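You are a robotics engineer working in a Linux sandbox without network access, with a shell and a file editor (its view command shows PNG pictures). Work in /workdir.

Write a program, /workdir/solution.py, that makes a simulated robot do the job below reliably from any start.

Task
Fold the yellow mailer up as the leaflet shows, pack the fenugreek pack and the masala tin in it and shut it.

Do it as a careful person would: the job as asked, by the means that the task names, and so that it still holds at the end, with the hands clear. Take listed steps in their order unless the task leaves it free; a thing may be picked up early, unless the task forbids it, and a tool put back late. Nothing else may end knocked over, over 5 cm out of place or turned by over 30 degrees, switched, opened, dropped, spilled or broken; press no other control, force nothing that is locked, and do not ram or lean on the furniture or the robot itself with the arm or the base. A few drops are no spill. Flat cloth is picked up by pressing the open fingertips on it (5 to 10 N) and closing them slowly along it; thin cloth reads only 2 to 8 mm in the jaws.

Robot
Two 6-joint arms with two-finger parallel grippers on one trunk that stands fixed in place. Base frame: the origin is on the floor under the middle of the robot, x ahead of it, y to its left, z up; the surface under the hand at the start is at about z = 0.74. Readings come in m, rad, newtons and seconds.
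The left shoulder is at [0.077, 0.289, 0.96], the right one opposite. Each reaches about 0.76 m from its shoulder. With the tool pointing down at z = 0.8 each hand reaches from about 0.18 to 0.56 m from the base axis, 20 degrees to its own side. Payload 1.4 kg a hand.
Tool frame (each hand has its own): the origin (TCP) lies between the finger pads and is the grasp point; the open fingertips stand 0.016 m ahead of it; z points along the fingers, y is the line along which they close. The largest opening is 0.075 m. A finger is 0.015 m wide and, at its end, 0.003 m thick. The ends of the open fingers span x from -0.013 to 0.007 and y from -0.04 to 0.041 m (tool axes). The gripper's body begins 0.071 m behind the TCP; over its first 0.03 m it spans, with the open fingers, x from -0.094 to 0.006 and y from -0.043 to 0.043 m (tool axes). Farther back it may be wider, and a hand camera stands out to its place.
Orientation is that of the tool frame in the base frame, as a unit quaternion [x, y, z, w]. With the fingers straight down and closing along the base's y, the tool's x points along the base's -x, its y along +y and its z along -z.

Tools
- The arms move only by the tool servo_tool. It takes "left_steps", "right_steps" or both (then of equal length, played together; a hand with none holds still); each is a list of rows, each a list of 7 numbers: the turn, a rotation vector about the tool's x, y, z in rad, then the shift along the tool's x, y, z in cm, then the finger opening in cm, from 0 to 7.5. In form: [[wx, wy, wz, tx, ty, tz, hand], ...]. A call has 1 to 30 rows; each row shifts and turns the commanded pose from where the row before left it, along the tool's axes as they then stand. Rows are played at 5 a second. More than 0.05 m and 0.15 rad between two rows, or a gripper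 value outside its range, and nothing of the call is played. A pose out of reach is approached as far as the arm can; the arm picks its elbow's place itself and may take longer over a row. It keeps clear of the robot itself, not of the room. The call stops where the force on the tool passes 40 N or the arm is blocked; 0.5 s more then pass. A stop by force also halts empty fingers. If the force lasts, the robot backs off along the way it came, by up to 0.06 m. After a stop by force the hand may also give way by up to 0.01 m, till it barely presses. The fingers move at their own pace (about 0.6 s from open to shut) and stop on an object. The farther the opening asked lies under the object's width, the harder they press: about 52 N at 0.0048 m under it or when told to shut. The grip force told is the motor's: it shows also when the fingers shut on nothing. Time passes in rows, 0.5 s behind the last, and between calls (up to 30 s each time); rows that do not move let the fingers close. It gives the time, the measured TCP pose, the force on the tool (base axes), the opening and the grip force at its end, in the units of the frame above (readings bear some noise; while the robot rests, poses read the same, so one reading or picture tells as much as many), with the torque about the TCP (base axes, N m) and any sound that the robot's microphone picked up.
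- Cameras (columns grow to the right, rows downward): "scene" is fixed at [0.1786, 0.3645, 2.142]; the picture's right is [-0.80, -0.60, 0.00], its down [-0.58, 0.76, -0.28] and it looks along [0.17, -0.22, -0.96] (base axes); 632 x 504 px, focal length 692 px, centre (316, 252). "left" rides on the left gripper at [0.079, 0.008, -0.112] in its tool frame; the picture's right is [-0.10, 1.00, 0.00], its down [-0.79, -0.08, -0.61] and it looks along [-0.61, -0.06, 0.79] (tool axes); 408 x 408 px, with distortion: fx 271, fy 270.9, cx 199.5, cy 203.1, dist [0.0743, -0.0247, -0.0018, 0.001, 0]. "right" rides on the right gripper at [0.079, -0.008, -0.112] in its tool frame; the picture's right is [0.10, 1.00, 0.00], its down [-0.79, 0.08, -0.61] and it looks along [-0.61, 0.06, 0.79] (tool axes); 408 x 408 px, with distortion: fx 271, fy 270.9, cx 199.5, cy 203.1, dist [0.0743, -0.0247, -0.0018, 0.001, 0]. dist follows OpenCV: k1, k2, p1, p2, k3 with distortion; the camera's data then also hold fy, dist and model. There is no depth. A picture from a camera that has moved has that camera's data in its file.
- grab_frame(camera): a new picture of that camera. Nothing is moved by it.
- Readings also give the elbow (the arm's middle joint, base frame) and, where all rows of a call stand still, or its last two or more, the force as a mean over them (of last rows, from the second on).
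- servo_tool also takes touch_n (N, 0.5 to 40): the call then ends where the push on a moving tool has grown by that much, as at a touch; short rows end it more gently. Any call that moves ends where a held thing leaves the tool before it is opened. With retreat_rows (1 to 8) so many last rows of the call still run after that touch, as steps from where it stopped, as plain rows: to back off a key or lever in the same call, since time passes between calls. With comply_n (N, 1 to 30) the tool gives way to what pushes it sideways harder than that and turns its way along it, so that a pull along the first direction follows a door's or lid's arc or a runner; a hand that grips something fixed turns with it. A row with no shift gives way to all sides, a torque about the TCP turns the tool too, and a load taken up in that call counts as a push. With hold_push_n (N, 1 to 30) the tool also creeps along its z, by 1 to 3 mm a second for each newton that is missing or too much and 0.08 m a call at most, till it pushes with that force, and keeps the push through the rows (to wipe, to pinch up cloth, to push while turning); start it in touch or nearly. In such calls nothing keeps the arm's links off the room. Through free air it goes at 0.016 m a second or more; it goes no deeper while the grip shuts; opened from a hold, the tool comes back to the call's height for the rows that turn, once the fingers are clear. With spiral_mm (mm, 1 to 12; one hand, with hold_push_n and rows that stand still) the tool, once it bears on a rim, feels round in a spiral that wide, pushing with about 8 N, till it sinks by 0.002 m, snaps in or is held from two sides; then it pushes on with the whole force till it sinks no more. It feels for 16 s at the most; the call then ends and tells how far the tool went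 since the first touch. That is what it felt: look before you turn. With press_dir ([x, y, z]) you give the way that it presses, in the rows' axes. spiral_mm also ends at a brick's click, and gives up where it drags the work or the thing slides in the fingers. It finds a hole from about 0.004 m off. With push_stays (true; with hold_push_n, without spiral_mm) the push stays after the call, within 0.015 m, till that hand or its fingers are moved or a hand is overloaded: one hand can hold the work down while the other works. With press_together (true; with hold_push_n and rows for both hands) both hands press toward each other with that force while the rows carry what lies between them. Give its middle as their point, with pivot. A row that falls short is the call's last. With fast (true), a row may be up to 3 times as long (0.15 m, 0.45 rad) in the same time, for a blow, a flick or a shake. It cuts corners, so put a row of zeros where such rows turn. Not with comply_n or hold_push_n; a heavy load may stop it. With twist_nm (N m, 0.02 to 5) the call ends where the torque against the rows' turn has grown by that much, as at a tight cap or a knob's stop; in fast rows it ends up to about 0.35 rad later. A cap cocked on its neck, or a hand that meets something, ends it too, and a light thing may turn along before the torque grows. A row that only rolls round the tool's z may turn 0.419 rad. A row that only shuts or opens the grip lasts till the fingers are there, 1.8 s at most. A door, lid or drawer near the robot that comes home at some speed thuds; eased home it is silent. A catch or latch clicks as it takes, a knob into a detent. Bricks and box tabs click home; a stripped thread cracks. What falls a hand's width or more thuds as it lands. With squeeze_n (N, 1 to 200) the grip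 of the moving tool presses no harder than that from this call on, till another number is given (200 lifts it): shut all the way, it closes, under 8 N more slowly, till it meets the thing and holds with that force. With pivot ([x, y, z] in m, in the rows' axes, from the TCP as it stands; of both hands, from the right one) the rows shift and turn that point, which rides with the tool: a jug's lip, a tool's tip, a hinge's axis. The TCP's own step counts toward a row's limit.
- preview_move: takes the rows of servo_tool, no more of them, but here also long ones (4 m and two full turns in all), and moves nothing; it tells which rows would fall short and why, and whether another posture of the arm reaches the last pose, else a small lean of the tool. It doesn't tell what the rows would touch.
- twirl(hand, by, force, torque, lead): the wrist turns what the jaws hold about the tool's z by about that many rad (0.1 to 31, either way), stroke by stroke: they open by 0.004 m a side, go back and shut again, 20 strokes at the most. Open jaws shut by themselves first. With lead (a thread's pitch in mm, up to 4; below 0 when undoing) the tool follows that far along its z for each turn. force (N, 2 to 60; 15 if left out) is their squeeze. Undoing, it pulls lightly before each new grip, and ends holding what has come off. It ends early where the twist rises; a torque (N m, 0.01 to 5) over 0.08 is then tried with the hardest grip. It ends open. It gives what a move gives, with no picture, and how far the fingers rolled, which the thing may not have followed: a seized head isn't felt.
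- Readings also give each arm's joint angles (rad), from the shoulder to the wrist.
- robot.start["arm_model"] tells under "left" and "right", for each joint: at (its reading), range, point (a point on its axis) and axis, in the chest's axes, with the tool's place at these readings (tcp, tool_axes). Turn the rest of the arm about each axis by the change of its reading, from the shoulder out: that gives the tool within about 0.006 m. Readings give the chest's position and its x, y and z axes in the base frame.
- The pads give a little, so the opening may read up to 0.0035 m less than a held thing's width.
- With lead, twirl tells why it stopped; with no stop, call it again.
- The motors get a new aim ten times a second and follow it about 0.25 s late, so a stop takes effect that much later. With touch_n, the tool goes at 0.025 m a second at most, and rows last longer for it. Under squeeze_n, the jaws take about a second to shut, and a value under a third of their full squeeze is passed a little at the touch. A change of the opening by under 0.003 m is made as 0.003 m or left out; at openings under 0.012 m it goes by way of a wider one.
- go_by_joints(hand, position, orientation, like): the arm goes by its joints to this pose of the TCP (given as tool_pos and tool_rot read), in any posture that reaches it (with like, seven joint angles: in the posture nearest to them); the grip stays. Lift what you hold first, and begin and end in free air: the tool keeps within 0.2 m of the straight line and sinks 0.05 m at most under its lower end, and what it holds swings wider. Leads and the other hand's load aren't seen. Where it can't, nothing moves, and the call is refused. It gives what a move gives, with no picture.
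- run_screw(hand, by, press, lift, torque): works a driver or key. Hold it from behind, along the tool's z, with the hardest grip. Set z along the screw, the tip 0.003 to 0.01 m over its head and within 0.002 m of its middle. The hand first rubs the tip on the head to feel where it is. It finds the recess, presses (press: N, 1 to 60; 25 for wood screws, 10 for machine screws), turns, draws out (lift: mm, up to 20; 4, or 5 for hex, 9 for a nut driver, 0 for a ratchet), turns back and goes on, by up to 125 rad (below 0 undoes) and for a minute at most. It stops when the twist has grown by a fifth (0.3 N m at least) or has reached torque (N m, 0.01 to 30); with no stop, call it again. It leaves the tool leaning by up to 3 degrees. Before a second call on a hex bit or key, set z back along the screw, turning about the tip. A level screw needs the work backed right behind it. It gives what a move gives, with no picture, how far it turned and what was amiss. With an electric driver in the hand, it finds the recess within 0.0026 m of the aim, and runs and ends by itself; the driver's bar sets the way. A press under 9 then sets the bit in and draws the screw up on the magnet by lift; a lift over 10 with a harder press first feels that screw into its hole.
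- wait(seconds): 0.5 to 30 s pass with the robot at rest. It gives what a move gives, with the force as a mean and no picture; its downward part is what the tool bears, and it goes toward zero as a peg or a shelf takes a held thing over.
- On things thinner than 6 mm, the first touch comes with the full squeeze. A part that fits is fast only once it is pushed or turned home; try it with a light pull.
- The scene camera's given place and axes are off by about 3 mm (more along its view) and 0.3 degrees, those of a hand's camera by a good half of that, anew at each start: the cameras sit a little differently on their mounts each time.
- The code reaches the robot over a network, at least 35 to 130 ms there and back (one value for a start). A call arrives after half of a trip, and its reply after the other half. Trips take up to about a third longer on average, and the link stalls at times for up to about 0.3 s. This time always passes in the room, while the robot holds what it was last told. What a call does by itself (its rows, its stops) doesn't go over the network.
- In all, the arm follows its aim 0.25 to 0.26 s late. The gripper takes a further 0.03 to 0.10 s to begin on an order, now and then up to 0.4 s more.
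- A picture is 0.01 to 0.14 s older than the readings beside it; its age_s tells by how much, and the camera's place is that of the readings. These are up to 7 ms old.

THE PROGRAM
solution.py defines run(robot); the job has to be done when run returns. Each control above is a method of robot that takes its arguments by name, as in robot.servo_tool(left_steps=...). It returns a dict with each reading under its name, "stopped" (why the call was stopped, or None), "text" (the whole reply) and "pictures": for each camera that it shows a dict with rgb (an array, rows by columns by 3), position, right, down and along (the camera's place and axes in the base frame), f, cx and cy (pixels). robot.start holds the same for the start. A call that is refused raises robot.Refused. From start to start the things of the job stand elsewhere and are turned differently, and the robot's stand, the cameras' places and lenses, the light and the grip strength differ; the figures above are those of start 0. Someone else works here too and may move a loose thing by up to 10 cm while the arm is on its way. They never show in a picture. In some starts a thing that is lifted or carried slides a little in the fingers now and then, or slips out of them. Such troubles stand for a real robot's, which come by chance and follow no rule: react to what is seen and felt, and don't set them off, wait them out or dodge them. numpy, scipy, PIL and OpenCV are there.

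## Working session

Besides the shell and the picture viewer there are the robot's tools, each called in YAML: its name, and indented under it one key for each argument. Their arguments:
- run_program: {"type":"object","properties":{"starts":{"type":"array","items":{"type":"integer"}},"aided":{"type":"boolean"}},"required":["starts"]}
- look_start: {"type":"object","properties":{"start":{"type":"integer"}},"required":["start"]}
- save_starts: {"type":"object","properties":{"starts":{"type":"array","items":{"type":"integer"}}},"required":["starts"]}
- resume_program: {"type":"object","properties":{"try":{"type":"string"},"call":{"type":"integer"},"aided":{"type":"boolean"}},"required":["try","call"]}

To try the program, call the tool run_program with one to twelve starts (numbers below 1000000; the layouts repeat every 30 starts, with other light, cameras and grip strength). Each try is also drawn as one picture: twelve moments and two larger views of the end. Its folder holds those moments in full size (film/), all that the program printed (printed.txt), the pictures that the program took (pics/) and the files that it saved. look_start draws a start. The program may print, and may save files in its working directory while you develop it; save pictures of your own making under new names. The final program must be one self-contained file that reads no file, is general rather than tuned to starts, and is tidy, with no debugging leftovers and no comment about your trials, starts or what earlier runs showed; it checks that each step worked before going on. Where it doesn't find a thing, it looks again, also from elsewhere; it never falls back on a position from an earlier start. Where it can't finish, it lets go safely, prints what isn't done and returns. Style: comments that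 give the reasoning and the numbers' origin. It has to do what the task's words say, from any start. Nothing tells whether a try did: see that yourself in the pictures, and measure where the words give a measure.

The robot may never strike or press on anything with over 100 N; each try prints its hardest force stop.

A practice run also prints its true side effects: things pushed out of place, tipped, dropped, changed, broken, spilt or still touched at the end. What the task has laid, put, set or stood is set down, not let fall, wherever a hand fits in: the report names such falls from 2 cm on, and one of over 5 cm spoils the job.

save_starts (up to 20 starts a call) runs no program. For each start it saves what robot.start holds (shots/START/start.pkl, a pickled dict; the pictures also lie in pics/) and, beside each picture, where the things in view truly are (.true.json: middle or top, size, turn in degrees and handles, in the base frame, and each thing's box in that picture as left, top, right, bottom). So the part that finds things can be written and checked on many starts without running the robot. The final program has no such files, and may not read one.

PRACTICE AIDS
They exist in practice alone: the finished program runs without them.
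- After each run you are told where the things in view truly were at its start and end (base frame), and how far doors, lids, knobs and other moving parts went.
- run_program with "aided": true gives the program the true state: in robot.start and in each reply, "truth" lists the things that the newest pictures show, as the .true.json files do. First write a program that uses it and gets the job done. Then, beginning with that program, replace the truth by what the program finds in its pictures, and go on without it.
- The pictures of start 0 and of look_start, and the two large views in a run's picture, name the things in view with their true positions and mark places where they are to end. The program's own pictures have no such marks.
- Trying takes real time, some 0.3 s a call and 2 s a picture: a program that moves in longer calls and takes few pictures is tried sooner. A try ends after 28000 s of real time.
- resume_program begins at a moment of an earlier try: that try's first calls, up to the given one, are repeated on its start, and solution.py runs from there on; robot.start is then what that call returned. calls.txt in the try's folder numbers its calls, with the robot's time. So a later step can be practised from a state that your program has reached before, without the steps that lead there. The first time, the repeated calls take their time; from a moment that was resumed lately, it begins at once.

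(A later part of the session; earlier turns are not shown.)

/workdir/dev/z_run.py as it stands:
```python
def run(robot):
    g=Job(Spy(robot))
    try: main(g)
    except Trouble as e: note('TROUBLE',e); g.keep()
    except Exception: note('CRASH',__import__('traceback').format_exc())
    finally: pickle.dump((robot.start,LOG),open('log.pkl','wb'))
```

```bash
cd /workdir; cat > /tmp/wg.py <<'E'
import re,glob,sys
for d in sorted(glob.glob('/workdir/runs/109_start*')+glob.glob('/workdir/runs/113_start*')):
    L=0; w={'RLW':0,'LLW':0}; cur=None; o=[]
    for l in open(d+'/out.txt'):
        m=re.match(r'-- (\w+) wing not folded',l)
        if l.startswith('--') and cur: o.append('%s[%s %s L%d>%d w%d max%d rest%d]'%(cur['n'],cur['p'],cur['b'],cur['L'],L,cur['w'],cur['m'],w[cur['n']])); cur=None
        if m: n='RLW' if m[1]=='right' else 'LLW'; cur=dict(n=n,L=L,w=w[n],m=0,p='',b='')
        if cur and l.startswith('plan'): cur['p']=l.split()[1]+' '+re.findall(r'h-?\d+ l[-\d,]+',l)[-1]
        for k,v in re.findall(r' (L|RLW|LLW)=(-?\d+)',l):
            if k=='L': L=int(v)
            else:
                w[k]=int(v)
                if cur and k==cur['n']: cur['m']=max(cur['m'],int(v))
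    print(d[-12:],*[x for x in o if 'max0' not in x][:5])
E
python3 /tmp/wg.py; sed -n '/^def blank/,/^PANELS/p' src/a_geometry.py
```

```text
109_start103
109_start104 RLW[0.80 h-118 l44,-10  L-2>-1 w0 max155 rest87] LLW[0.86 h42 l-44,-10  L-1>-2 w-1 max161 rest93]
109_start108 RLW[0.73 h-118 l44,-10  L-2>-1 w-1 max157 rest89] LLW[1.07 h35 l-29,-10  L-1>-2 w0 max154 rest88]
/109_start84 RLW[1.11 h-118 l44,-10  L-2>9 w0 max28 rest9] RLW[0.55 h-44 l40,-25  L9>7 w9 max156 rest89] LLW[0.88 h-0 l-44,-10  L7>6 w-1 max160 rest92]
/109_start85
/109_start86
/109_start87 RLW[0.92 h-118 l44,-10  L-2>-1 w2 max163 rest90] LLW[1.21 h42 l-44,-10  L-1>-1 w-2 max152 rest89]
/109_start88 RLW[0.96 h-118 l44,-10  L-2>-1 w2 max156 rest86] LLW[1.12 h42 l-44,-10  L-1>-1 w-2 max149 rest88]
/109_start89
/109_start90 RLW[1.06 h-118 l44,-10  L-2>-1 w0 max162 rest92] LLW[1.11 h42 l-44,-10  L-1>-1 w-1 max158 rest92]
/109_start91 RLW[1.13 h-118 l44,-10  L-2>9 w2 max31 rest12] RLW[0.57 h-108 l40,-25  L9>8 w12 max156 rest90] LLW[0.46 h0 l-29,-10  L8>14 w-1 max24 rest9] LLW[-0.27 h44 l-40,-25  L14>11 w9 max156 rest91]
/109_start92 RLW[0.58 h-97 l44,-10  L-2>-2 w0 max150 rest87] LLW[0.84 h35 l-29,-10  L-2>-1 w-1 max151 rest88] RLW[0.10 h52 l40,-25  L8>7 w61 max156 rest90]
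113_start115 RLW[1.21 h-118 l44,-10  L-2>9 w2 max29 rest12] RLW[0.75 h-44 l40,-25  L9>7 w12 max158 rest91] LLW[0.85 h-0 l-44,-10  L7>10 w-1 max71 rest39] LLW[0.19 h44 l-40,-25  L10>7 w39 max154 rest90]
113_start116 RLW[0.99 h104 l42,20  L2>2 w0 max157 rest91] LLW[1.21 h35 l-29,-10  L2>2 w-1 max161 rest92]
113_start117 RLW[0.44 h-118 l44,-10  L1>3 w-4 max123 rest64] RLW[1.30 h-108 l40,-25  L3>2 w64 max159 rest92] LLW[1.31 h42 l-44,-10  L2>1 w0 max159 rest92]
113_start119 RLW[1.30 h180 l44,-10  L4>6 w0 max70 rest38] RLW[1.19 h-149 l40,-25  L6>3 w38 max156 rest91] LLW[0.82 h-0 l-44,-10  L3>3 w-1 max154 rest89]
113_start122
113_start129 RLW[0.88 h-128 l40,-25  L4>3 w0 max162 rest93] LLW[1.17 h-0 l-44,-10  L3>6 w-2 max71 rest40] LLW[0.61 h-136 l-40,-25  L6>4 w40 max166 rest97]
113_start131 RLW[0.78 h-118 l44,-10  L-2>10 w2 max31 rest13] RLW[0.63 h-128 l40,-25  L10>6 w13 max157 rest92] LLW[0.92 h-0 l-44,-10  L6>7 w-2 max160 rest92]
113_start133 RLW[0.72 h-118 l44,-10  L-1>-1 w1 max162 rest95] LLW[1.27 h35 l-29,-10  L-1>-1 w-1 max154 rest89]
113_start134 RLW[1.06 h104 l42,20  L0>-1 w1 max157 rest90] LLW[1.05 h42 l-44,-10  L-1>-1 w-1 max158 rest91]
113_start137 RLW[1.00 h-118 l44,-10  L-1>-1 w2 max158 rest88] LLW[1.06 h42 l-44,-10  L-1>-1 w-1 max158 rest91]
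113_start138 RLW[0.83 h104 l42,20  L0>-3 w-5 max152 rest89] LLW[1.35 h42 l-44,-10  L-3>-1 w0 max151 rest87]
113_start139 RLW[1.05 h-144 l44,-10  L0>12 w-2 max50 rest24] RLW[0.53 h-108 l40,-25  L12>10 w24 max155 rest89] LLW[0.47 h-0 l-44,-10  L10>13 w-1 max71 rest38]
def blank():
    """name: (parent, point on the crease, direction away from the crease, outline)."""
    panels = {'floor': (None, (0, 61.5), (0, -1), mirrored([(103.2, -61.5), (103.2, 61.5)])),
              'front wall': ('floor', (0, -61.5), (0, -1), mirrored([(100, -61.5), (100, -124.5)])),
              'back wall': ('floor', (0, 61.5), (0, 1), mirrored([(100, 61.5), (100, 125)])),
              'lid': ('back wall', (0, 125), (0, 1), mirrored([(92, 125), (92, 243)])),
              'flap': ('lid', (0, 243), (0, 1), mirrored([(87, 243), (87, 280), (81, 294), (67, 300)]))}
    ear = [(100, 66), (153, 66), (157, 70), (157, 106), (133, 119), (100, 122)]
    for side, s in ((LEFT, -1), (RIGHT, 1)):
        for name, parent, outline in (
                ('front ear', 'front wall', [(u, -v) for u, v in ear]),
                ('back ear', 'back wall', ear),
                ('outer wall', 'floor', [(103.2, -61.5), (166.3, -61.5), (166.3, 61.5), (103.2, 61.5)]),
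                ('wall top', side + ' outer wall', [(166.3, -58.5), (173, -58.5), (173, 58.5), (166.3, 58.5)]),
                ('inner wall', side + ' wall top', [(173, -58.5), (235, -56), (235, 56), (173, 58.5)]),
                ('wing', 'lid', [(92, 125), (110, 135), (130, 156), (146, 180), (146, 217), (92, 236)])):
            panels[side + ' ' + name] = (parent, (s * outline[0][0], 0), (s, 0), [(s * u, v) for u, v in outline])
    return panels


def anticlockwise(outline):
    p = np.array(outline, float)
    q = np.roll(p, -1, 0)
    return p if (p[:, 0] * q[:, 1] - p[:, 1] * q[:, 0]).sum() > 0 else p[::-1]


WALL_PARTS = (' outer wall', ' wall top', ' inner wall')
PANELS = blank()
```

```bash
cd /workdir; wc -l src/*.py; cat build.py; cat src/z_run.py
```

```text
   301 src/a_geometry.py
   406 src/b_ways.py
   293 src/c_motion.py
   412 src/d_sight.py
   149 src/d_watch.py
   687 src/e_job.py
    20 src/z_run.py
  2268 total
import re,glob
s=''.join(open(f).read() for f in sorted(glob.glob('/workdir/src/[a-z]_*.py')))
s=re.sub(r"except Trouble as trouble:\n *note\([^\n]*\n","except Trouble:\n",s)
s=re.sub(r"\n *note\([^\n]*","",s)
s=s.replace('class Job(Sight)','class Job(Watch)').replace("self.attempt(what, act, tried[what] - 1)","act(tried[what] - 1)").replace("    def attempt(self, what, act, count):\n        act(count)\n\n","")
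s=re.sub(r"\n{4,}","\n\n\n",s); s=re.sub(r"\n+(# -{20})",r"\n\n\n\1",s)
assert 'note(' not in s and 'tell(' not in s
open('/workdir/solution.py','w').write(s); compile(s,'s','exec'); print(len(s.split('\n')),'lines',len(s),'bytes')


def run(robot):
    job = Job(robot)
    stages = [('finding the mailer', job.get_bearings), ('raising the front and back walls', job.raise_walls),
              ('folding the ears in', job.fold_ears), ('locking the side walls', job.lock_sides),
              ('packing the pack and the tin', job.fill), ('shutting the lid', job.close)]
    # Each stage starts from what the pictures show, so one that has given up can be begun again.
    for _ in range(3):
        try:
            while stages:
                stages[0][1]()
                del stages[0]
            print('The mailer is folded, packed and shut.')
            return
        except Trouble as trouble:
            print(f'Trouble in {stages[0][0]}: {trouble}')
            with suppress(Trouble):
                job.back_off()
    print('Not done:', '; '.join(what for what, _ in stages))
```

```bash
cd /workdir; cat src/e_job.py | sed -n 1,420p
```

```text
# ---------------------------------------------------------------- the job
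SIDEWAYS = [(s * a, b) for s in (-1, 1) for a in (35, 45, 55, 65, 75) for b in (-20, -10, 0, 10, 20, 32, 45)]
FLOOR_SPOTS = [(u, v, 0) for u in (-80, -40, 0, 40, 80) for v in (-30, 0, 25)]
WALL_SPOTS = [(s * u, v, (u - 165) / 100) for s in (-1, 1) for u in (165, 177, 190) for v in (-18, -8, 4)]
PLACES = np.array([(x, y, yaw) for x in (*range(270, 320, 10), *range(320, 490, 20)) for y in range(-80, 410, 40) for yaw in range(-135, -50, 10)], float)
WING_SPOTS = [(side + ' wing', (s * u, v), (s * later, v)) for side, s in SIGN.items() for u, later, v in ((122, 106, 200), (112, 100, 216))]
FLAP_SPOTS = [('flap', (u, v)) for u in (-68, 68) for v in (252, 265)]
GENTLE = 9
HOME = np.array([400, 190, -113])


PERCHES = lattice((100, -520, 960), (460, 680, 1140), 60)


def aimed(eyes, target, roll):
    """Tool poses that put the camera at these places and the target into the free upper half of its picture."""
    along = unit(target - eyes)
    level = unit(np.cross(Z, along))
    axes = np.stack([np.cross(level, along), level, along], -1) @ spin(Z, np.radians(roll)) @ spin(Y, np.radians(17))
    return frame(axes, eyes) @ shift((-79, 0, 112))


def sprung(angle):
    """Where a crease comes to rest that has been held at this angle for a few seconds."""
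    return 0.66 * angle - 14


class Job(Sight):
    def __init__(self, robot):
        super().__init__(robot)
        self.used = []

    def perch(self, hand, boxes, far=400, watch=None, shun=None):
        """Send a hand to wait beside the box, with its camera on it, out of the scene camera's way and clear of the
        postures that the other arm is to take."""
        points = np.vstack([moved(box, cloud(self.angles)[::20]) for box in boxes])
        target, watch = moved(boxes[-1], (0, 45, 20)), points if watch is None else watch
        poses = np.vstack([aimed(PERCHES, target, roll) for roll in (-40, 0, 40, 140, 180, 220)])
        q, margin = hand.roughly(poses)
        good = (margin > 0.15) & (trunk_gap(poses) > 25)
        poses, q = poses[good], q[good]
        hull, links = moved(poses, HULL), bones(forward(hand.side, q)[1])
        near = cKDTree(points).query(hull[:, ::3])[0].min(-1)
        arm = np.concatenate([links[:, 3:], moved(poses, BLOCKS.mean(1)), poses[:, None, :3, 3]], 1) - self.eye
        aside = np.sqrt(np.maximum((arm ** 2).sum(-1)[..., None] - (arm @ unit(watch - self.eye).T) ** 2, 0)).min(1)
        sight = moved(poses, (79, 0, -112)) - target
        cost = 12 * (aside < 65).mean(1) + abs(np.linalg.norm(sight, axis=1) - far) / 80 + abs(unit(sight)[:, 2] - 0.62) * 4 \
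            + np.maximum(150 - near, 0) / 25 + joint_distance(q, hand.goal) / 600 \
            + np.maximum((poses[:, 1, 3] - target[1]) * SIGN[hand.side] + 100, 0) / 10 \
            + 99 * ((self.ground.above(hull).min(-1) < 30) | (hull[..., 2].min(-1) < TABLE + 60) | (links[..., 1].min(-1) < -560))
        best = np.argsort(cost)[:300]
        others = [self.hands[other(hand.side)].q, *([] if shun is None else shun)]
        gap = np.min([arms_gap(hand.side, q[best], one) for one in others], 0)
        best = best[(cost[best] + np.maximum(70 - gap, 0) / 5).argmin()]
        if joint_distance(q[best], hand.goal) > 30:
            self.travel(hand, poses[best], 75)

    def review(self):
        """Both hands aside, the one that lies on top first, and a look with all three cameras; from other distances if
        the pictures make no sense."""
        for far, least in ((400, 0.6), (520, 0.5), (330, 0.4), (450, 0.25)):
            for hand in sorted(self.hands.values(), key=lambda hand: -hand.pose()[2, 3]):
                self.perch(hand, [self.box], far)
            if self.survey(least):
                return
        raise Trouble('the box is not to be made out')

    def stand_clear(self, far, *toward):
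        """Both arms out of the scene camera's view of the whole table."""
        for hand in sorted(self.hands.values(), key=lambda hand: -abs(hand.pose()[1, 3])):
            self.perch(hand, [self.box, *toward], far, flat(lattice((230, -420), (700, 520), 60)) + TABLE * Z)

    def get_bearings(self):
        """Find the blank and what stands around it: roughly at first, then with both arms far out of the picture."""
        self.eye = camera_pose(self.robot.start['pictures']['scene'])[:3, 3]
        for far in (None, 560, 440, 660):
            if far:
                self.stand_clear(far)
            view = self.view('scene')
            score, place = find_blank(view)
            items = [spot for match, spot in (find_item(view, name) for name in ITEMS) if match > SURE]
            self.box = lying(*place)
            self.ground = Ground(view, self.box, items)
            if far and score > 0.5 and items:
                break
        if score < 0.3:
            raise Trouble('the mailer is nowhere to be seen')
        # The leaflet's drawings, the wooden board and some cloths come close to the card's colour.
        blank = Fit([view], place, {})
        clutter = np.uint8(view.yellow > 0.2) & (1 - cv2.dilate(blank.silhouette(0, blank.panels()), disc(8)))
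        self.clutter = cv2.dilate(cv2.morphologyEx(clutter, cv2.MORPH_CLOSE, disc(18)), disc(2))
        self.review()

    def plan(self, work, hold=None, drags=2, enough=9):
        """Choose hand and ways.  Where the box lies badly for all of them, it is first drawn to a better place.
        A step that keeps failing turns more and more to other ways than those that it has used."""
        for pose in self.used[:-1]:
            work.merit -= 0.4 * (np.linalg.norm(moved(work.poses[:, -1], HULL) - moved(pose, HULL), axis=-1).mean(1) < 50)
        for attempt in range(drags + 1):
            best = choose(self.hands, self.box, self.ground, work, hold)
            if attempt == drags or (best and best[0] > min(work.merit.max() + (hold.merit.max() - 1.3 if hold else 0) + 0.5, enough)):
                break
            haul = None
            with suppress(Trouble):
                haul = self.better_place(work, hold, best[0] + 0.45 if best else -9)
            if haul is None:
                break
            self.drag(*haul)
        if best is None:
            raise Trouble('no way to get at it')
        note('plan %.2f %s room %.0f' % (best[0], best[1], work.room[best[2]]), hold and self.tell(hold.poses[best[3], 0]), self.tell(work.poses[best[2], 1]))
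        _, side, i, j = best
        self.used.append(work.poses[i, -1])
        if hold:
            self.make_way(self.hands[other(side)], self.box @ hold.poses[j], 35)
        else:
            self.make_way(self.hands[side], self.box @ work.poses[i])
        return self.hands[side], i, j

    def make_way(self, hand, poses, gap=50):
        """Send the other arm aside if it is near to where a hand's arm will be in any of these poses."""
        idle, q = self.hands[other(hand.side)], hand.roughly(poses)[0]
        if arms_gap(hand.side, q, idle.q).min() < gap:
            self.perch(idle, [self.box], shun=q)

    def better_place(self, work, hold, least):
        """(goal, hand, ways, index) of a haul to where the ways score better, or towards there; or None."""
        start, held = place_of(self.box), {**self.angles, FRONT: max(self.angle(FRONT), 80)}
        grounded = (95, 160) if self.angle('floor') > 8 else (0,) if self.angle(BACK) > 8 else (0, 95, 160)
        for gripped in (False,) if self.angle(FRONT) < 36 else (True, False):
            ways = pinch_ways(FRONT, [self.angles, held], held) if gripped else \
                hold_ways([self.angles] * 2, [(u, v, abs(u) / 250 + abs(v - 45) / 300) for u in (-50, 0, 50) for v in grounded])
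            here = {side: ways.ranked(hand, self.box, self.ground, 0.08, 999) for side, hand in self.hands.items()}
            if any(here.values()):
                break
        # A fingertip pressed on the floor cannot turn the blank.
        places = PLACES if gripped else np.unique(PLACES * (1, 1, 0) + start * Z, axis=0)
        places = places[self.ground.bears(lying(*places.T), self.angles)]
        toll = sum(np.linalg.norm((places - to) * (1, 1, 3), axis=1) for to in (start, HOME)) / 500
        hopes = np.array([[work.hope(hand, lying(*place), self.ground) for place in places] for hand in self.hands.values()]) - toll
        likely = [i for i in dict.fromkeys(np.argsort(-hopes).T.ravel()) if hopes[:, i].max() > -9]
        best, worth = None, -9
        for count, i in enumerate(likely[:30 if least > -9 else 150]):
            if best and count >= 30:
                break
            found = choose(self.hands, lying(*places[i]), self.ground, work, hold, 0.13)
            for share in (1, 0.7, 0.4) if found and found[0] > least else ():
                goal, value = start + (places[i] - start) * share, found[0] - toll[i] - 3 * (1 - share)
                if value > worth and abs(goal - start).max() > 8 and (carrier := self.carrier(ways, here, goal)):
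                    best, worth = (goal, *carrier), value
        return best

    def carrier(self, ways, here, goal):
        """The best (hand, ways, index) that can draw the box from where it lies to a goal, or None."""
        found, heading = [], unit(moved(inverse(self.box), lying(*goal)[:3, 3]))
        for side, hand in self.hands.items() if self.ground.bears(lying(*goal), self.angles) else ():
            there = {i: (score, q) for score, i, q in ways.ranked(hand, lying(*goal), self.ground, 0.08, 999)}
            # A pressed finger that points the way it goes digs in.
            found += [(score + there[i][0] - ways.press / 4 * max(ways.poses[i, 0, :3, 2] @ heading, 0), side, i)
                      for score, i, q in here[side] if i in there and abs(q - there[i][1]).max() < 2]
        return found and (self.hands[max(found)[1]], ways, max(found)[2])

    def drag(self, goal, hand, ways, i):
        """Draw the box over the table: by a wall that stands up, else by a fingertip pressed on its floor."""
        note('drag', place_of(self.box), goal)
        ends, poses = np.array([self.box, lying(*goal)]), ways.poses[i]
        pinned = len(poses) == 1
        self.perch(self.hands[other(hand.side)], ends, shun=hand.roughly(ends @ poses[-1])[0])
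        self.brace(hand, ways, i, 12 if pinned else 0)
        steps = [inverse(self.box) @ lying(*p) for p in np.linspace(place_of(self.box), goal, 4)]
        force = 7 * unit(steps[-1][:3, 3]) - 12 * Z if pinned else NO_FORCE
        self.move(hand, [(step @ poses[-1], 0, force) for step in steps], step=16, swing=0.06)
        self.box = lying(*goal)
        self.unbrace(hand)
        self.review()

    def pinch(self, hand, near, held, force=NO_FORCE):
        self.move(hand, [near], step=15, hold=1)
        self.settle(hand, 3)
        self.move(hand, [(near, 16), (held, 0, force)], step=5, hold=4, squeeze_n=40)
        if hand.width < 1.6:
            raise Trouble('the jaws shut on nothing')

    def let_go(self, hand, pose, aside=0):
        """A wall that springs back against a finger would ride up with it, so the jaws can open more to the front."""
        held, pose = pose, shift(-aside * Y) @ pose
        self.move(hand, [held] * 3 + [(pose, 26 + 1.8 * aside)] * 4 + [pose @ shift(-45 * Z)], hold=0)
        if self.rocks():
            self.withdraw(hand, pose @ shift(-45 * Z), 70 * Z)

    def brace(self, hand, ways, i, press=None):
        """Take hold of the box: one pose pins it to the table, several grip its front wall."""
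        poses = self.holds[hand.side] = ways.poses[i]
        if len(poses) == 1:
            rise = max(61.5 - moved(poses[0], TIP)[1], 0) * np.tan(np.radians(min(self.angle('floor'), 50)))
            self.travel(hand, self.box @ shift((25 + rise) * Z) @ poses[0], ways.stages[0][1])
            self.loose.add('floor')
            self.move(hand, [shift(8 * Z) @ poses[0], poses[0]], step=12, hold=1)
            self.angles['floor'] *= rise == 0
            self.move(hand, [(poses[0], None, -part * (press or 16) * Z) for part in (0.3, 0.6, 1)])
        else:
            self.travel(hand, self.box @ poses[0], 44)
            self.look(hand)
            self.loose.add(FRONT)
            self.pinch(hand, poses[1], poses[2], -(10 if press is None else press) * Z)

    def unbrace(self, hand):
        poses, pose = self.holds.pop(hand.side), self.at(hand)
        if len(poses) == 1:
            self.move(hand, [(pose, None, -8 * Z), pose, shift(20 * Z) @ pose], hold=0)
            if self.rocks():
                self.withdraw(hand, shift(20 * Z) @ pose, 60 * Z)
        else:
            self.let_go(hand, poses[2], 10)

    def engage(self, hand, down, press):
        """Press the open fingertips down and shut the jaws slowly.  Tells whether they hold the ear by two edges."""
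        self.move(hand, [down, (down, None, -3 * Z)], hold=1)
        self.move(hand, [(down, None, -press * part * Z) for part in (0.5, 1)], hold=1)
        widths = np.arange(Bite.SPAN - 8, max(hand.width - 2, Bite.SPAN), 3)[::-1]
        self.move(hand, [(down, width, -press * Z) for width in widths], hold=2, squeeze_n=28)
        return hand.width > Bite.SPAN - 3.5

    def bite(self):
        tilts = {tilt: bite_ways(self.angles, tilt) for tilt in (62, 52, 42)}
        again = self.angle(BACK) > 5
        with suppress(Trouble):
            self.plan(tilts[52 if again else 42])
        scores = {tilt: (choose(self.hands, self.box, self.ground, tilts[tilt]) or [-9])[0] for tilt in (62, 52)}
        most = next((tilt for tilt in scores if scores[tilt] > (0.2 if again else 0.9)), 42)
        hand, i, _ = self.plan(tilts[most], drags=0)
        bite = tilts[most].details[i]
        for tilt, press in ((-0.5, 18), (1.5, 22), (-2, 18), (0.5, 24)):
            self.travel(hand, self.box @ bite.pose(0, 28), 75)
            self.look(hand)
            self.loose.add(BACK)
            self.move(hand, [(bite.pose(tilt, 9), 75)], step=20)
            self.settle(hand)
            try:
                held = self.engage(hand, bite.pose(tilt), press)
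            except Trouble as trouble:
                note(trouble)
                held = self.engage(hand, bite.pose(tilt), 13)
            note(' engaged', tilt, '%.1f' % hand.width)
            if held:
                with suppress(Slip):
                    self.move(hand, [(bite.pose(tilt), None, -15 * Z) for tilt in np.linspace(0, most, 7)[1:]], swing=0.045, hold=0, squeeze_n=28)
                note(' levered', most, '%.1f' % hand.width)
                if hand.width > Bite.SPAN - 5:
                    break
            self.unhook(hand, bite)
        else:
            raise Trouble('the jaws got no hold')
        self.wait(6)
        self.move(hand, [(bite.pose(most), hand.width + 5, -6 * Z)], hold=4)
        self.move(hand, [(bite.pose(most), Bite.SPAN - 10, -6 * Z)], hold=3, squeeze_n=10)
        self.expect({BACK: sprung(most)})
        self.unhook(hand, bite)
        self.review()

    def unhook(self, hand, bite):
        """The inner finger may stick in the cut: the outer one, set on top of the ear, levers it out."""
        with suppress(Slip):
            self.move(hand, [(bite.pose(0), Bite.SPAN - 10, -6 * Z), (bite.pose(-9, 4), None, -10 * Z)], swing=0.07, hold=1)
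        self.move(hand, [bite.pose(-9, 8), (bite.pose(0, 28), 75)], hold=0)

    def fold(self, name, path, entry, holds, back, press=0):
        """Pinch a panel and carry it through these states, then part of the way back."""
        work = pinch_ways(name, path, entry)
        hold = holds and holds(path)
        hand, i, j = self.plan(work, hold)
        helper = self.hands[other(hand.side)]
        if hold:
            self.brace(helper, hold, j)
        self.travel(hand, self.box @ work.poses[i, 0], 44)
        self.look(hand)
        self.loose.add(name)
        self.pinch(hand, *work.poses[i, 1:3], -press * Z)
        parts = np.linspace(0, 1, 13)
        arc = [folded(between([entry] + path[1:], part))[INDEX[name]] @ work.details[i] for part in parts]
        self.move(hand, [(pose, 0, -press * Z) for pose in arc[1:]], step=14)
        self.wait(4)
        arc = [pose for pose, part in zip(arc, parts) if part >= back][::-1]
        self.move(hand, [(pose, 0, -press / 2 * Z) for pose in arc])
        self.let_go(hand, arc[-1], 10 * (name == FRONT))
        self.expect({name: sprung(path[-1][name])})
        self.angles['floor'] *= self.angle(BACK) < 28
        if hold:
            self.unbrace(helper)
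        self.review()

    def shove(self, hand, work, i, spring, most, linger=0):
        """Push the card along its path, adding up to the most force as it is lacking, and follow it back as far as it
        springs."""
        push = work.details[i]
        self.travel(hand, self.box @ work.poses[i, 0], 0)
        self.look(hand)
        self.move(hand, [work.poses[i, 0]], hold=1)
        self.settle(hand, 2.5)
        self.move(hand, [work.poses[i, 1], work.poses[i, 2]], step=15, hold=0)
        self.loose |= {moving(push.path), push.spot[0]}
        self.insist(hand, push, 0, push.keys + 1.5, most)
        self.wait(linger)
        back = [push.at(step)[0] for step in np.linspace(push.keys, 0, int(push.keys * 5) + 2) if (push.keys - step) * 40 < spring + 15]
        self.move(hand, back + [back[-1] @ shift(-45 * Z)], hold=0)

    def push(self, changes, spots, holds, touching=(), spring=65, sways=((0, 0),), leans=LEANS, most=6, linger=0, enough=9):
        path = [{**self.angles, **({'floor': 0} if holds else {}), **change} for change in [{}] + changes]
        work, hold = push_ways(path, spots, touching, sways, leans), holds and holds([self.angles] + path if self.angle('floor') else path)
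        hand, i, j = self.plan(work, hold, enough=enough)
        holder = self.hands[other(hand.side)]
        if hold:
            self.brace(holder, hold, j)
        self.shove(hand, work, i, spring, most, linger)
        name, to = next(iter(changes[-1].items()))
        self.expect({name: to if name == 'floor' else max(sprung(to), self.angles[name])})
        if hold:
            self.unbrace(holder)
        self.review()

    def ear(self, side, wall, to):
        s, name, up = SIGN[side], f'{side} {wall.split()[0]} ear', self.angles[wall]
        start = self.angles.get(name, 0)
        changes = [{name: start + (to - start) * part, wall: up + give} for part, give in ((.25, 4), (.5, 1), (.75, -4), (1, -8))]
        if wall == FRONT:
            spots, sways = [(name, (s * 143, -84), (s * 138, -84))], [(0, 0), (-25 * s, 0)]
        else:
            spots, sways = [(name, (s * 145, 98), (s * 142, 98))], [(-30 * s, -25), (-50 * s, -20)]
        self.push(changes, spots, pins(FLOOR_SPOTS + [(-s * 125, v, 0.5) for v in (-20, 10)]), (), 60, sways)

    def beside(self, hand, ways):
        """The best way for a hand while the other one stays where it is."""
        for _, i, q in ways.ranked(hand, self.box, self.ground, 0.08):
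            if arms_gap(hand.side, q, self.hands[other(hand.side)].q).min() > 15:
                return i
        raise Trouble('no way past the other arm')

    def raise_side(self, side):
        """The box is lifted by its front wall, so that a fingertip gets under the flat side wall and can push it up."""
        work = roll_ways(Roll.RAISE, side, {**self.angles, FRONT: 81})
        hold = grip_ways([self.angles] + [stage[0] for stage in work.stages[2:]], 81)
        hand, i, j = self.plan(work, hold)
        holder, roll = self.hands[other(hand.side)], work.details[i]
        self.brace(holder, hold, j)
        self.angles[FRONT] = 81
        self.travel(hand, self.box @ work.poses[i, 0], 0)
        self.look(hand)
        self.loose.update(roll.names[:2])
        grip = inverse(self.box) @ holder.placed(holder.goal)[0]
        if roll.flat:
            self.move(holder, [shift(34 * Z) @ grip], step=8, hold=0)
            self.move(hand, [work.poses[i, 0] @ shift(35 * Z)], step=15, hold=1)
            self.settle(hand)
            self.move(hand, [work.poses[i, 1]], step=10)
            self.move(holder, [grip, (grip, None, -10 * Z)], step=6, hold=0)
        self.move(hand, [roll.at(step)[:2] for step in np.linspace(0, 3, 13)], step=14)
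        self.wait(2)
        back = [roll.at(step)[0] for step in np.linspace(3, 1, 5)]
        self.move(hand, back + [back[-1] @ shift(-45 * Z)], hold=0)
        self.expect({roll.names[0]: sprung(92)})
        self.unbrace(holder)
        self.review()

    def roll(self, side):
        wing, second, held = side + ' wing', self.locked(other(side)), {**self.angles, FRONT: 87}
        lid = {BACK: 88, 'lid': 4, wing: 2} if second else {BACK: 88, 'lid': max(self.angle('lid'), 9), wing: self.angle(wing) + 4}
        work = roll_ways(Roll.OVER, side, {**held, **lid})
        hold = grip_ways([self.angles] + [stage[0] for stage in work.stages[2:]])
        if second:
            change, rest, spots = {'lid': -8, wing: -18}, {'lid': 2, wing: 0}, [(wing, (SIGN[side] * 134, v)) for v in (195, 210)]
        else:
            change, rest, spots = {BACK: 94}, {BACK: 84}, (FLAP_SPOTS + WING_SPOTS) * (self.angle(BACK) < 80)
        if spots:
            nudges = push_ways([held, {**held, **change}], spots, (BACK, 'lid'), leans=SIDEWAYS + LEANS[::2])
            work.barred = lambda arm, box: np.full(len(work.poses), nudges.hope(self.hands[arm], box, self.ground, 0.08) == -9)
        hand, i, j = self.plan(work, hold)
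        holder, roll = self.hands[other(hand.side)], work.details[i]
        self.brace(holder, hold, j)
        self.angles[FRONT] = 87
        if spots:
            k = self.beside(hand, nudges)
            note('nudge', nudges.details[k].spot, self.tell(nudges.poses[k, 1]))
            self.shove(hand, nudges, k, 20, 3)
            self.expect(rest)
        self.travel(hand, self.box @ work.poses[i, 0], 0)
        self.look(hand)
        self.move(hand, [work.poses[i, 0]], hold=1)
        self.settle(hand, 2.5)
        self.loose.update(roll.names)
        self.move(hand, [roll.at(step)[:2] for step in np.arange(0, 2.1, 0.2)], step=12, hold=0, squeeze_n=200)
        clicks, end = self.clicks, roll.at(9)[0]
        self.insist(hand, roll, 2, 8, 20, squeeze_n=35)
        with suppress(Slip):
            self.move(hand, [roll.at(step)[:2] for step in (8.25, 8.5, 8.75)] + [(end, 0)], hold=8, squeeze_n=28)
        # Squeezed flat, the wall may stand on its two tabs just beyond their slots.  Leaning inward pries it open again.
        for squeeze, lean in ((28, 0), (28, 6), (28, 12), (28, 17), (45, 0), (45, 8), (45, 16), (45, 21)):
            if self.clicks < clicks + 2:
                leaning = turn(Y, -SIGN[side] * lean, moved(end, TIP) + 15 * Z) @ end
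                with suppress(Trouble):
                    self.move(hand, [(leaning, 0, -12 * Z)], swing=0.04, squeeze_n=squeeze)
        with suppress(Slip):
            self.move(hand, [(end, 0)], swing=0.04, squeeze_n=20)
        self.move(hand, [(end, hand.width + 20)] * 4 + [end @ shift(-75 * Z)], hold=0, squeeze_n=200)
        self.expect(dict.fromkeys(roll.names, 90))
        top = upright(roll.heading, 0, roll.ahead, (SIGN[side] * 97.5, -10, 66))
        self.move(hand, [(shift(25 * Z) @ top, 0)] * 3 + [shift(15 * Z) @ top])
        self.settle(hand)
        for press in (0, 8, 14, 20, 26):
            self.move(hand, [(top, 0, -press * Z)], step=8)
        self.move(hand, [top, shift(25 * Z) @ top], hold=0)
        self.unbrace(holder)
        self.review()

    def picks(self, hand, item, size):
        """Tool poses that take an item where it lies, for each grip with five rolls, the least first; and a function
        that tells which of them the hand can get to with the box at some place."""
        poses = item @ np.array([[side_grip(size, lean, roll, flip) for roll in (0, 5, -5, 10, -10)] for lean, flip in GRIPS])
        stops, card = np.stack([poses, shift(60 * Z) @ poses], 2), cloud(self.angles)[::2]
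        good = (hand.roughly(stops)[1].min(2) > 0.12) & (trunk_gap(stops).min(2) > 15) & (self.ground.above(moved(poses, CORNERS)).min(2) > 0)
```

```bash
cd /workdir; cat src/e_job.py | sed -n 420,690p
```

```text
        def free(box):
            points, clear = moved(box, card), good.copy()
            points = points[np.linalg.norm((points - item[:3, 3])[:, :2], axis=1) < 220]
            clear[good] = body_gap(moved(inverse(poses[good]), points)).min(1, initial=99) > 12
            return clear

        return poses, free

    def find(self, name, foot):
        """Look for an item with every camera, and again with the arms elsewhere."""
        for far, y in ((None, 0), (440, -200), (560, 0), (400, -350), (660, 200)):
            if far:
                self.stand_clear(far, lying(360, y, -90))
            for camera in ('scene', RIGHT, LEFT):
                if (item := self.spot(name, camera, foot)) is not None:
                    return item
        raise Trouble(f'the {name} is nowhere to be seen')

    def close_in(self, hand, name, item, foot, grip, later):
        """Bring the open hand over an item till its own camera shows it there.  Gives the pose to take it in."""
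        for _ in range(4):
            poses, free = self.picks(hand, item, ITEMS[name][0])
            if not (rolls := free(self.box)[grip]).any():
                raise Trouble(f'the {name} is out of reach')
            pose = poses[grip, rolls.argmax()]
            self.make_way(hand, np.array([shift(60 * Z) @ pose, pose, *later]))
            self.travel(hand, shift(60 * Z) @ pose, 75)
            item, before = self.spot(name, hand.side, foot), item
            if item is None:
                break
            item = item @ turn(Z, 180 * (item[:3, 0] @ before[:3, 0] < 0))
            if np.linalg.norm(item[:3, 3] - before[:3, 3]) < 25 and item[:3, 0] @ before[:3, 0] > cos(20):
                return item @ inverse(before) @ pose
        raise Trouble(f'the {name} is not where it was')

    def set_down(self, hand, pose, width):
        """Lower what the jaws hold till it rests (pose in the floor's frame), and let go."""
        self.settle(hand)
        self.move(hand, [shift(8 * Z) @ pose], step=12, hold=1, squeeze_n=GENTLE)
        self.move(hand, [pose, (pose, None, -3 * Z)], step=4, squeeze_n=GENTLE)
        hand.load = hand.load[:0]
        self.move(hand, [(pose, width + 8)] * 3 + [shift(60 * Z) @ pose], hold=0, squeeze_n=200)

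    def pack(self, name, rest, attempt):
        """An item lies on the board, unless it has been dropped or pushed off it."""
        size, foot = ITEMS[name][0], (BOARD, BOARD, 0)[attempt % 3]
        work, item = place_ways(self.angles, size, rest), self.find(name, foot)
        free = {side: self.picks(hand, item, size)[1] for side, hand in self.hands.items()}
        work.barred = lambda side, box: ~free[side](box).any(1)[work.details]
        hand, i, _ = self.plan(work, enough=0.9)
        lean, flip = GRIPS[work.details[i]]
        pick = self.close_in(hand, name, item, foot, work.details[i], self.box @ work.poses[i])
        pose = inverse(self.box) @ pick
        self.move(hand, [shift(25 * Z) @ pose], step=20)
        self.settle(hand)
        self.move(hand, [pose], step=10)
        self.move(hand, [(pose, size[1] - 10)], hold=6, squeeze_n=GENTLE)
        note(' holds %.1f' % hand.width)
        if abs(hand.width - size[1]) > 6:
            self.move(hand, [(pose, 75)] * 3 + [shift(60 * Z) @ pose], hold=0, squeeze_n=200)
            raise Trouble(f'the {name} is not in the jaws')
        hand.load = moved(inverse(side_grip(size, lean, 0, flip)), lattice((-size[0] / 2, -size[1] / 2, 0), (size[0] / 2, size[1] / 2, size[2]), 20))
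        try:
            self.move(hand, [shift(60 * Z) @ pose], step=15, squeeze_n=GENTLE)
            self.travel(hand, self.box @ work.poses[i, 0], size[1] - 10, 0.6, GENTLE)
            self.look(hand)
            self.move(hand, [work.poses[i, 0]], squeeze_n=GENTLE)
            self.set_down(hand, work.poses[i, 2], size[1])
        except Trouble:
            if len(hand.load) and abs(hand.width - size[1]) < 6:
                self.travel(hand, shift(60 * Z) @ pick, size[1] - 10, 0.6, GENTLE)
                self.set_down(hand, inverse(self.box) @ pick, size[1])
            raise
        finally:
            hand.load = hand.load[:0]
        self.move(hand, [shift(15 * Z) @ work.poses[i, 0]])
        self.take_stock(self.view(hand.side))
        self.review()

    def work_off(self, *steps):
        """Steps are (what, due, act, tries).  The first that is due is done, till the pictures show none due.  One that
        has just failed waits for the others, which may get the box into a better place."""
        tried, used, failed = {step[0]: 0 for step in steps}, {step[0]: [] for step in steps}, set()
        while due := [step for step in steps if step[1]()]:
            left = [step for step in due if tried[step[0]] < step[3]]
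            if not left:
                raise Trouble(due[0][0])
            what, _, act, _ = min(left, key=lambda step: step[0] in failed)
            note('--', what, tried[what])
            tried[what], self.used = tried[what] + 1, used[what]
            try:
                self.attempt(what, act, tried[what] - 1)
                failed.clear()
            except Trouble as trouble:
                note('TROUBLE', trouble)
                failed.add(what)
                self.back_off()

    def attempt(self, what, act, count):
        act(count)

    def back_off(self):
        """Both hands let go and draw back along their fingers, till these are above the walls."""
        for hand in sorted(self.hands.values(), key=lambda hand: hand.side in self.holds):
            if np.linalg.norm(self.at(hand)[:2, 3]) < 290:
                pose, opening = self.at(hand), 0 if hand.width < 1.6 else min(75, hand.width + 20)
                with suppress(Trouble):
                    self.move(hand, [pose] * 2 + [(pose, opening)] * 3, hold=0, squeeze_n=200)
                    self.withdraw(hand, pose, -pose[:3, 2] * np.clip(1.4 * (85 - moved(pose, TIP)[2]), 45, 110))
        self.holds.clear()
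        self.review()

    def tip(self, to):
        """The two halves of the blank balance each other about the back wall's crease, so a light touch lays either
        one down.  With the lid down the front wall is up in the air, where the jaws can get at it."""
        spots = [(BACK, (u, 108)) for u in (-70, 0, 70)] + [('lid', (u, 160)) for u in (-60, 60)] if to else \
            [('floor', (u, -20)) for u in (-70, 0, 70)]
        self.push([{'floor': to}], spots, None, (BACK, 'lid', 'floor'), -10, most=1)

    def front_fold(self, to, tilt, skew):
        """(path, entry) for the front wall, from the floor tipped so far.  The jaws come in from above, askew to the
        wall, and in shutting turn it about their tips, which presses the floor some of the way down."""
        slope = tilt + self.angle(FRONT)
        steep = max(slope, min(slope + skew, 80))
        floor = np.degrees(np.arcsin(np.clip(sin(tilt) - 51 / 123 * (sin(steep) - sin(slope)), 0, 1)))
        states = [{'floor': tilt}, {'floor': 0, FRONT: 88}, {'floor': 0, FRONT: to}, {'floor': floor, FRONT: steep - floor}]
        *path, entry = [{**self.angles, **state} for state in states]
        return path, entry

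    def best_fold(self):
        """(angle, skew) for folding the front wall of the tipped blank where it lies now, or None.  The card slips out of
        jaws that are more askew than its angle of friction, some 35 degrees; but steep jaws need the least room."""
        for skew in (24, 32, 40):
            for to, least in ((140, 1.2), (120, 1.2), (100, 0.9)):
                with suppress(Trouble):
                    best = choose(self.hands, self.box, self.ground, pinch_ways(FRONT, *self.front_fold(to, self.angle(BACK), skew)))
                    if best and best[0] > least:
                        return to, skew

    def lift_front(self, attempt):
        """Close to the robot there is no room for the hand, unless the lid is raised so that the blank tips farther."""
        fold, tipped = self.best_fold(), self.angle('floor') > 8
        if not fold and self.angle(BACK) < 38:
            return self.tip(0) if tipped and attempt % 3 == 0 else self.lift_lid(85, FLOOR_SPOTS + WALL_SPOTS)
        if not tipped:
            return self.tip(self.angle(BACK))
        self.raise_front(*fold or (100, 36))

    def raise_front(self, to, skew=36):
        self.fold(FRONT, *self.front_fold(to, self.angle('floor'), skew), None, 0.5, 8)

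    def lift_lid(self, to, holds):
        """The lid's own crease gives elastically under the push, by 16 degrees in the end."""
        self.push([{BACK: (self.angle(BACK) + to) / 2, 'lid': 8}, {BACK: to, 'lid': 16}], WING_SPOTS + FLAP_SPOTS, pins(holds, 64),
                  (BACK, 'lid'), 0.45 * to, [(0, 0), (0, -20), (0, -40)], SIDEWAYS, 2, enough=9 if to > 90 else -1)

    def crease_back(self):
        """The fingertip slides down the lid as that goes over, so that it ends pressing straight down above the floor
        and close to the crease.  This neither turns the blank nor bends the lid's own crease."""
        start = self.angle(BACK)
        changes = [{BACK: start + (153 - start) * part, 'lid': give} for part, give in ((.25, 4), (.5, 6), (.75, 9), (1, 9))]
        spots = [('lid', *((u, v) for v in (236, 236, 205, 170, 142))) for u in (-60, 0, 60)]
        self.push(changes, spots, pins(WALL_SPOTS, 64), (BACK, 'lid', 'flap'), 55, [(0, 0), (0, -20), (0, -40)], LEANS + SIDEWAYS[::2], 12, 4)

    def raise_walls(self):
        angle = self.angle
        self.work_off(('back wall not lifted', lambda: angle(BACK) < 15 and angle(FRONT) < 36, lambda _: self.bite(), 8),
                      ('front wall not lifted', lambda: angle(BACK) >= 15 and angle(FRONT) < 36, self.lift_front, 10))
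        for least, to in ((74, 140), (62, 125)):
            with suppress(Trouble):
                self.work_off(('front wall not up', lambda: angle(FRONT) < least, lambda attempt: self.raise_front(to - attempt % 3 * 5), 4),
                              ('lid in the way', lambda: angle(FRONT) < least and angle(BACK) < 38, lambda _: self.lift_lid(85, WALL_SPOTS), 2))
        self.work_off(('lid not lifted', lambda: angle(BACK) < 64, lambda _: self.lift_lid(136, WALL_SPOTS), 7))
        for least, tries in ((83, 2), (80, 3)):
            with suppress(Trouble):
                self.work_off(('back wall not up', lambda: angle(BACK) < least, lambda _: self.crease_back(), tries))

    def fold_ears(self):
        def fold_in(side, wall, least):
            name = f'{side} {wall.split()[0]} ear'
            return f'{name} not in', lambda: self.angle(name) < least, lambda attempt: self.ear(side, wall, 142 + attempt % 3 * 5), 3

        # The side wall can push an ear the rest of the way, but less surely the more of it is left.
        with suppress(Trouble):
            self.work_off(*(fold_in(side, wall, 74) for side in SIDES for wall in (FRONT, BACK)))
        self.work_off(*(fold_in(side, wall, 58) for side in SIDES for wall in (FRONT, BACK)))

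    def lock_sides(self):
        def lift(side):
            return f'{side} wall not lifted', lambda: self.angle(side + ' outer wall') < 25, lambda _: self.raise_side(side), 4

        def lock(side):
            return f'{side} wall not locked', lambda: not self.locked(side), lambda _: self.roll(side), 6

        self.work_off(lift(RIGHT), lift(LEFT))
        # A bent wing is in the hand's way, and can be pushed straight only once the other wall holds the back wall.
        self.work_off(*map(lock, sorted(SIDES, key=lambda side: max(self.angle(side + ' wing'), 4) + 2 * (side == LEFT))))

    def fill(self):
        self.work_off((PACK + ' not packed', lambda: PACK not in self.packed, lambda attempt: self.pack(PACK, HALF, attempt), 6))
        self.work_off((TIN + ' not packed', lambda: TIN not in self.packed, lambda attempt: self.pack(TIN, HALF + 18, attempt), 6))

    def wing(self, side, to):
        s, name, lid = SIGN[side], side + ' wing', self.angle('lid')
        start = self.angle(name)
        changes = [{name: start + (to - start) * part, 'lid': lid + give} for part, give in ((.25, 8), (.5, 3), (.75, -4), (1, -9))]
        self.push(changes, [(name, (s * 136, 188), (s * 134, 186))], grip_ways, (), 60, [(-30 * s, -25), (-50 * s, -20), (-45 * s, -45)])

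    def bend_flap(self):
        path = [{**self.angles, **change} for change in ({}, {'flap': 50, 'lid': -12}, {'flap': 100, 'lid': -10})]
        self.fold('flap', path, path[0], grip_ways, 0.55)

    def close(self):
        angle = self.angle

        def is_open():
            return angle(BACK, 'lid') < 177

        def wing_out(side):
            return angle('lid') < 35 and angle(side + ' wing') < 80

        def flap_out():
            return angle('lid') < 35 and (angle('flap') < 35 or angle('lid') > 9)

        def fold_in(side):
            return f'{side} wing not folded', lambda: wing_out(side), lambda attempt: self.wing(side, min(157 + 3 * attempt, 163)), 5

        for _ in range(5):
            self.work_off(fold_in(RIGHT), fold_in(LEFT))
            with suppress(Trouble):
                self.work_off(('flap not bent', flap_out, lambda _: self.bend_flap(), 2))
            with suppress(Trouble):
                return self.work_off(('lid not shut', is_open, lambda _: self.press_lid() if angle('lid') > 66 else self.shut(), 1))
        raise Trouble('lid not shut')

    def press_lid(self):
        """A lid that stands ajar with its flap inside is held down till its crease has settled."""
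        spots = [('lid', (u, 228)) for u in (-40, 0, 40)]
        self.push([{'lid': 184 - self.angle(BACK), 'flap': 90}], spots, None, NAMES, 10, most=12, linger=45)

    def shut(self):
        """Jaws astride the ridge squeeze the flap past the right angle and keep it so, till its end is inside the
        front wall.  Springing back against that wall, it holds the lid shut."""
        lid, flap, level = self.angle('lid'), self.angle('flap'), 180 - self.angle(BACK)
        keys = [(lid, flap, -44 * cos(flap) - 8, 12, 44, 8), (lid, max(flap, 90), 0, 8, 44, 0), (lid, max(flap, 108), 16, 2, 45, 0),
                (lid, 128, 30, 0, 46, 0), (max(lid, 45), 128, 30, 0, 46, 0), (70, 126, 30, 0, 44, 0), (76, 104, 30, 0, 20, 0),
                (83, 95, 26, 0, 6, 12), (level, 90, 24, 0, -3, 18)]
        work = astride_ways(keys, self.angles)
        hand, i, _ = self.plan(work)
        way = work.details[i]
        self.travel(hand, self.box @ work.poses[i, 0], way.at(0)[1])
        self.look(hand)
        self.loose |= {'lid', 'flap', 'left wing', 'right wing'}
        self.move(hand, [way.at(0)[:2]], step=15)
        self.settle(hand)
        self.insist(hand, way, 0, 3, 12, squeeze_n=30)
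        for key in np.arange(3, 8, 0.5):
            with suppress(Slip):
                self.move(hand, [(*way.at(key + more)[:2], -min(key + more - 3, 1) * 2 * Z) for more in (0.125, 0.25, 0.375, 0.5)], step=10, hold=0, squeeze_n=30)
        end = way.at(8)[0]
        for press in (8, 14, 20):
            self.move(hand, [(end, None, -press * Z)], hold=4)
        self.wait(5)
        self.move(hand, [end, shift(15 * Z) @ end], step=4)
        self.move(hand, [shift(110 * Z) @ end], step=15)
        self.expect({'lid': level, 'flap': 89})
        self.review()
```

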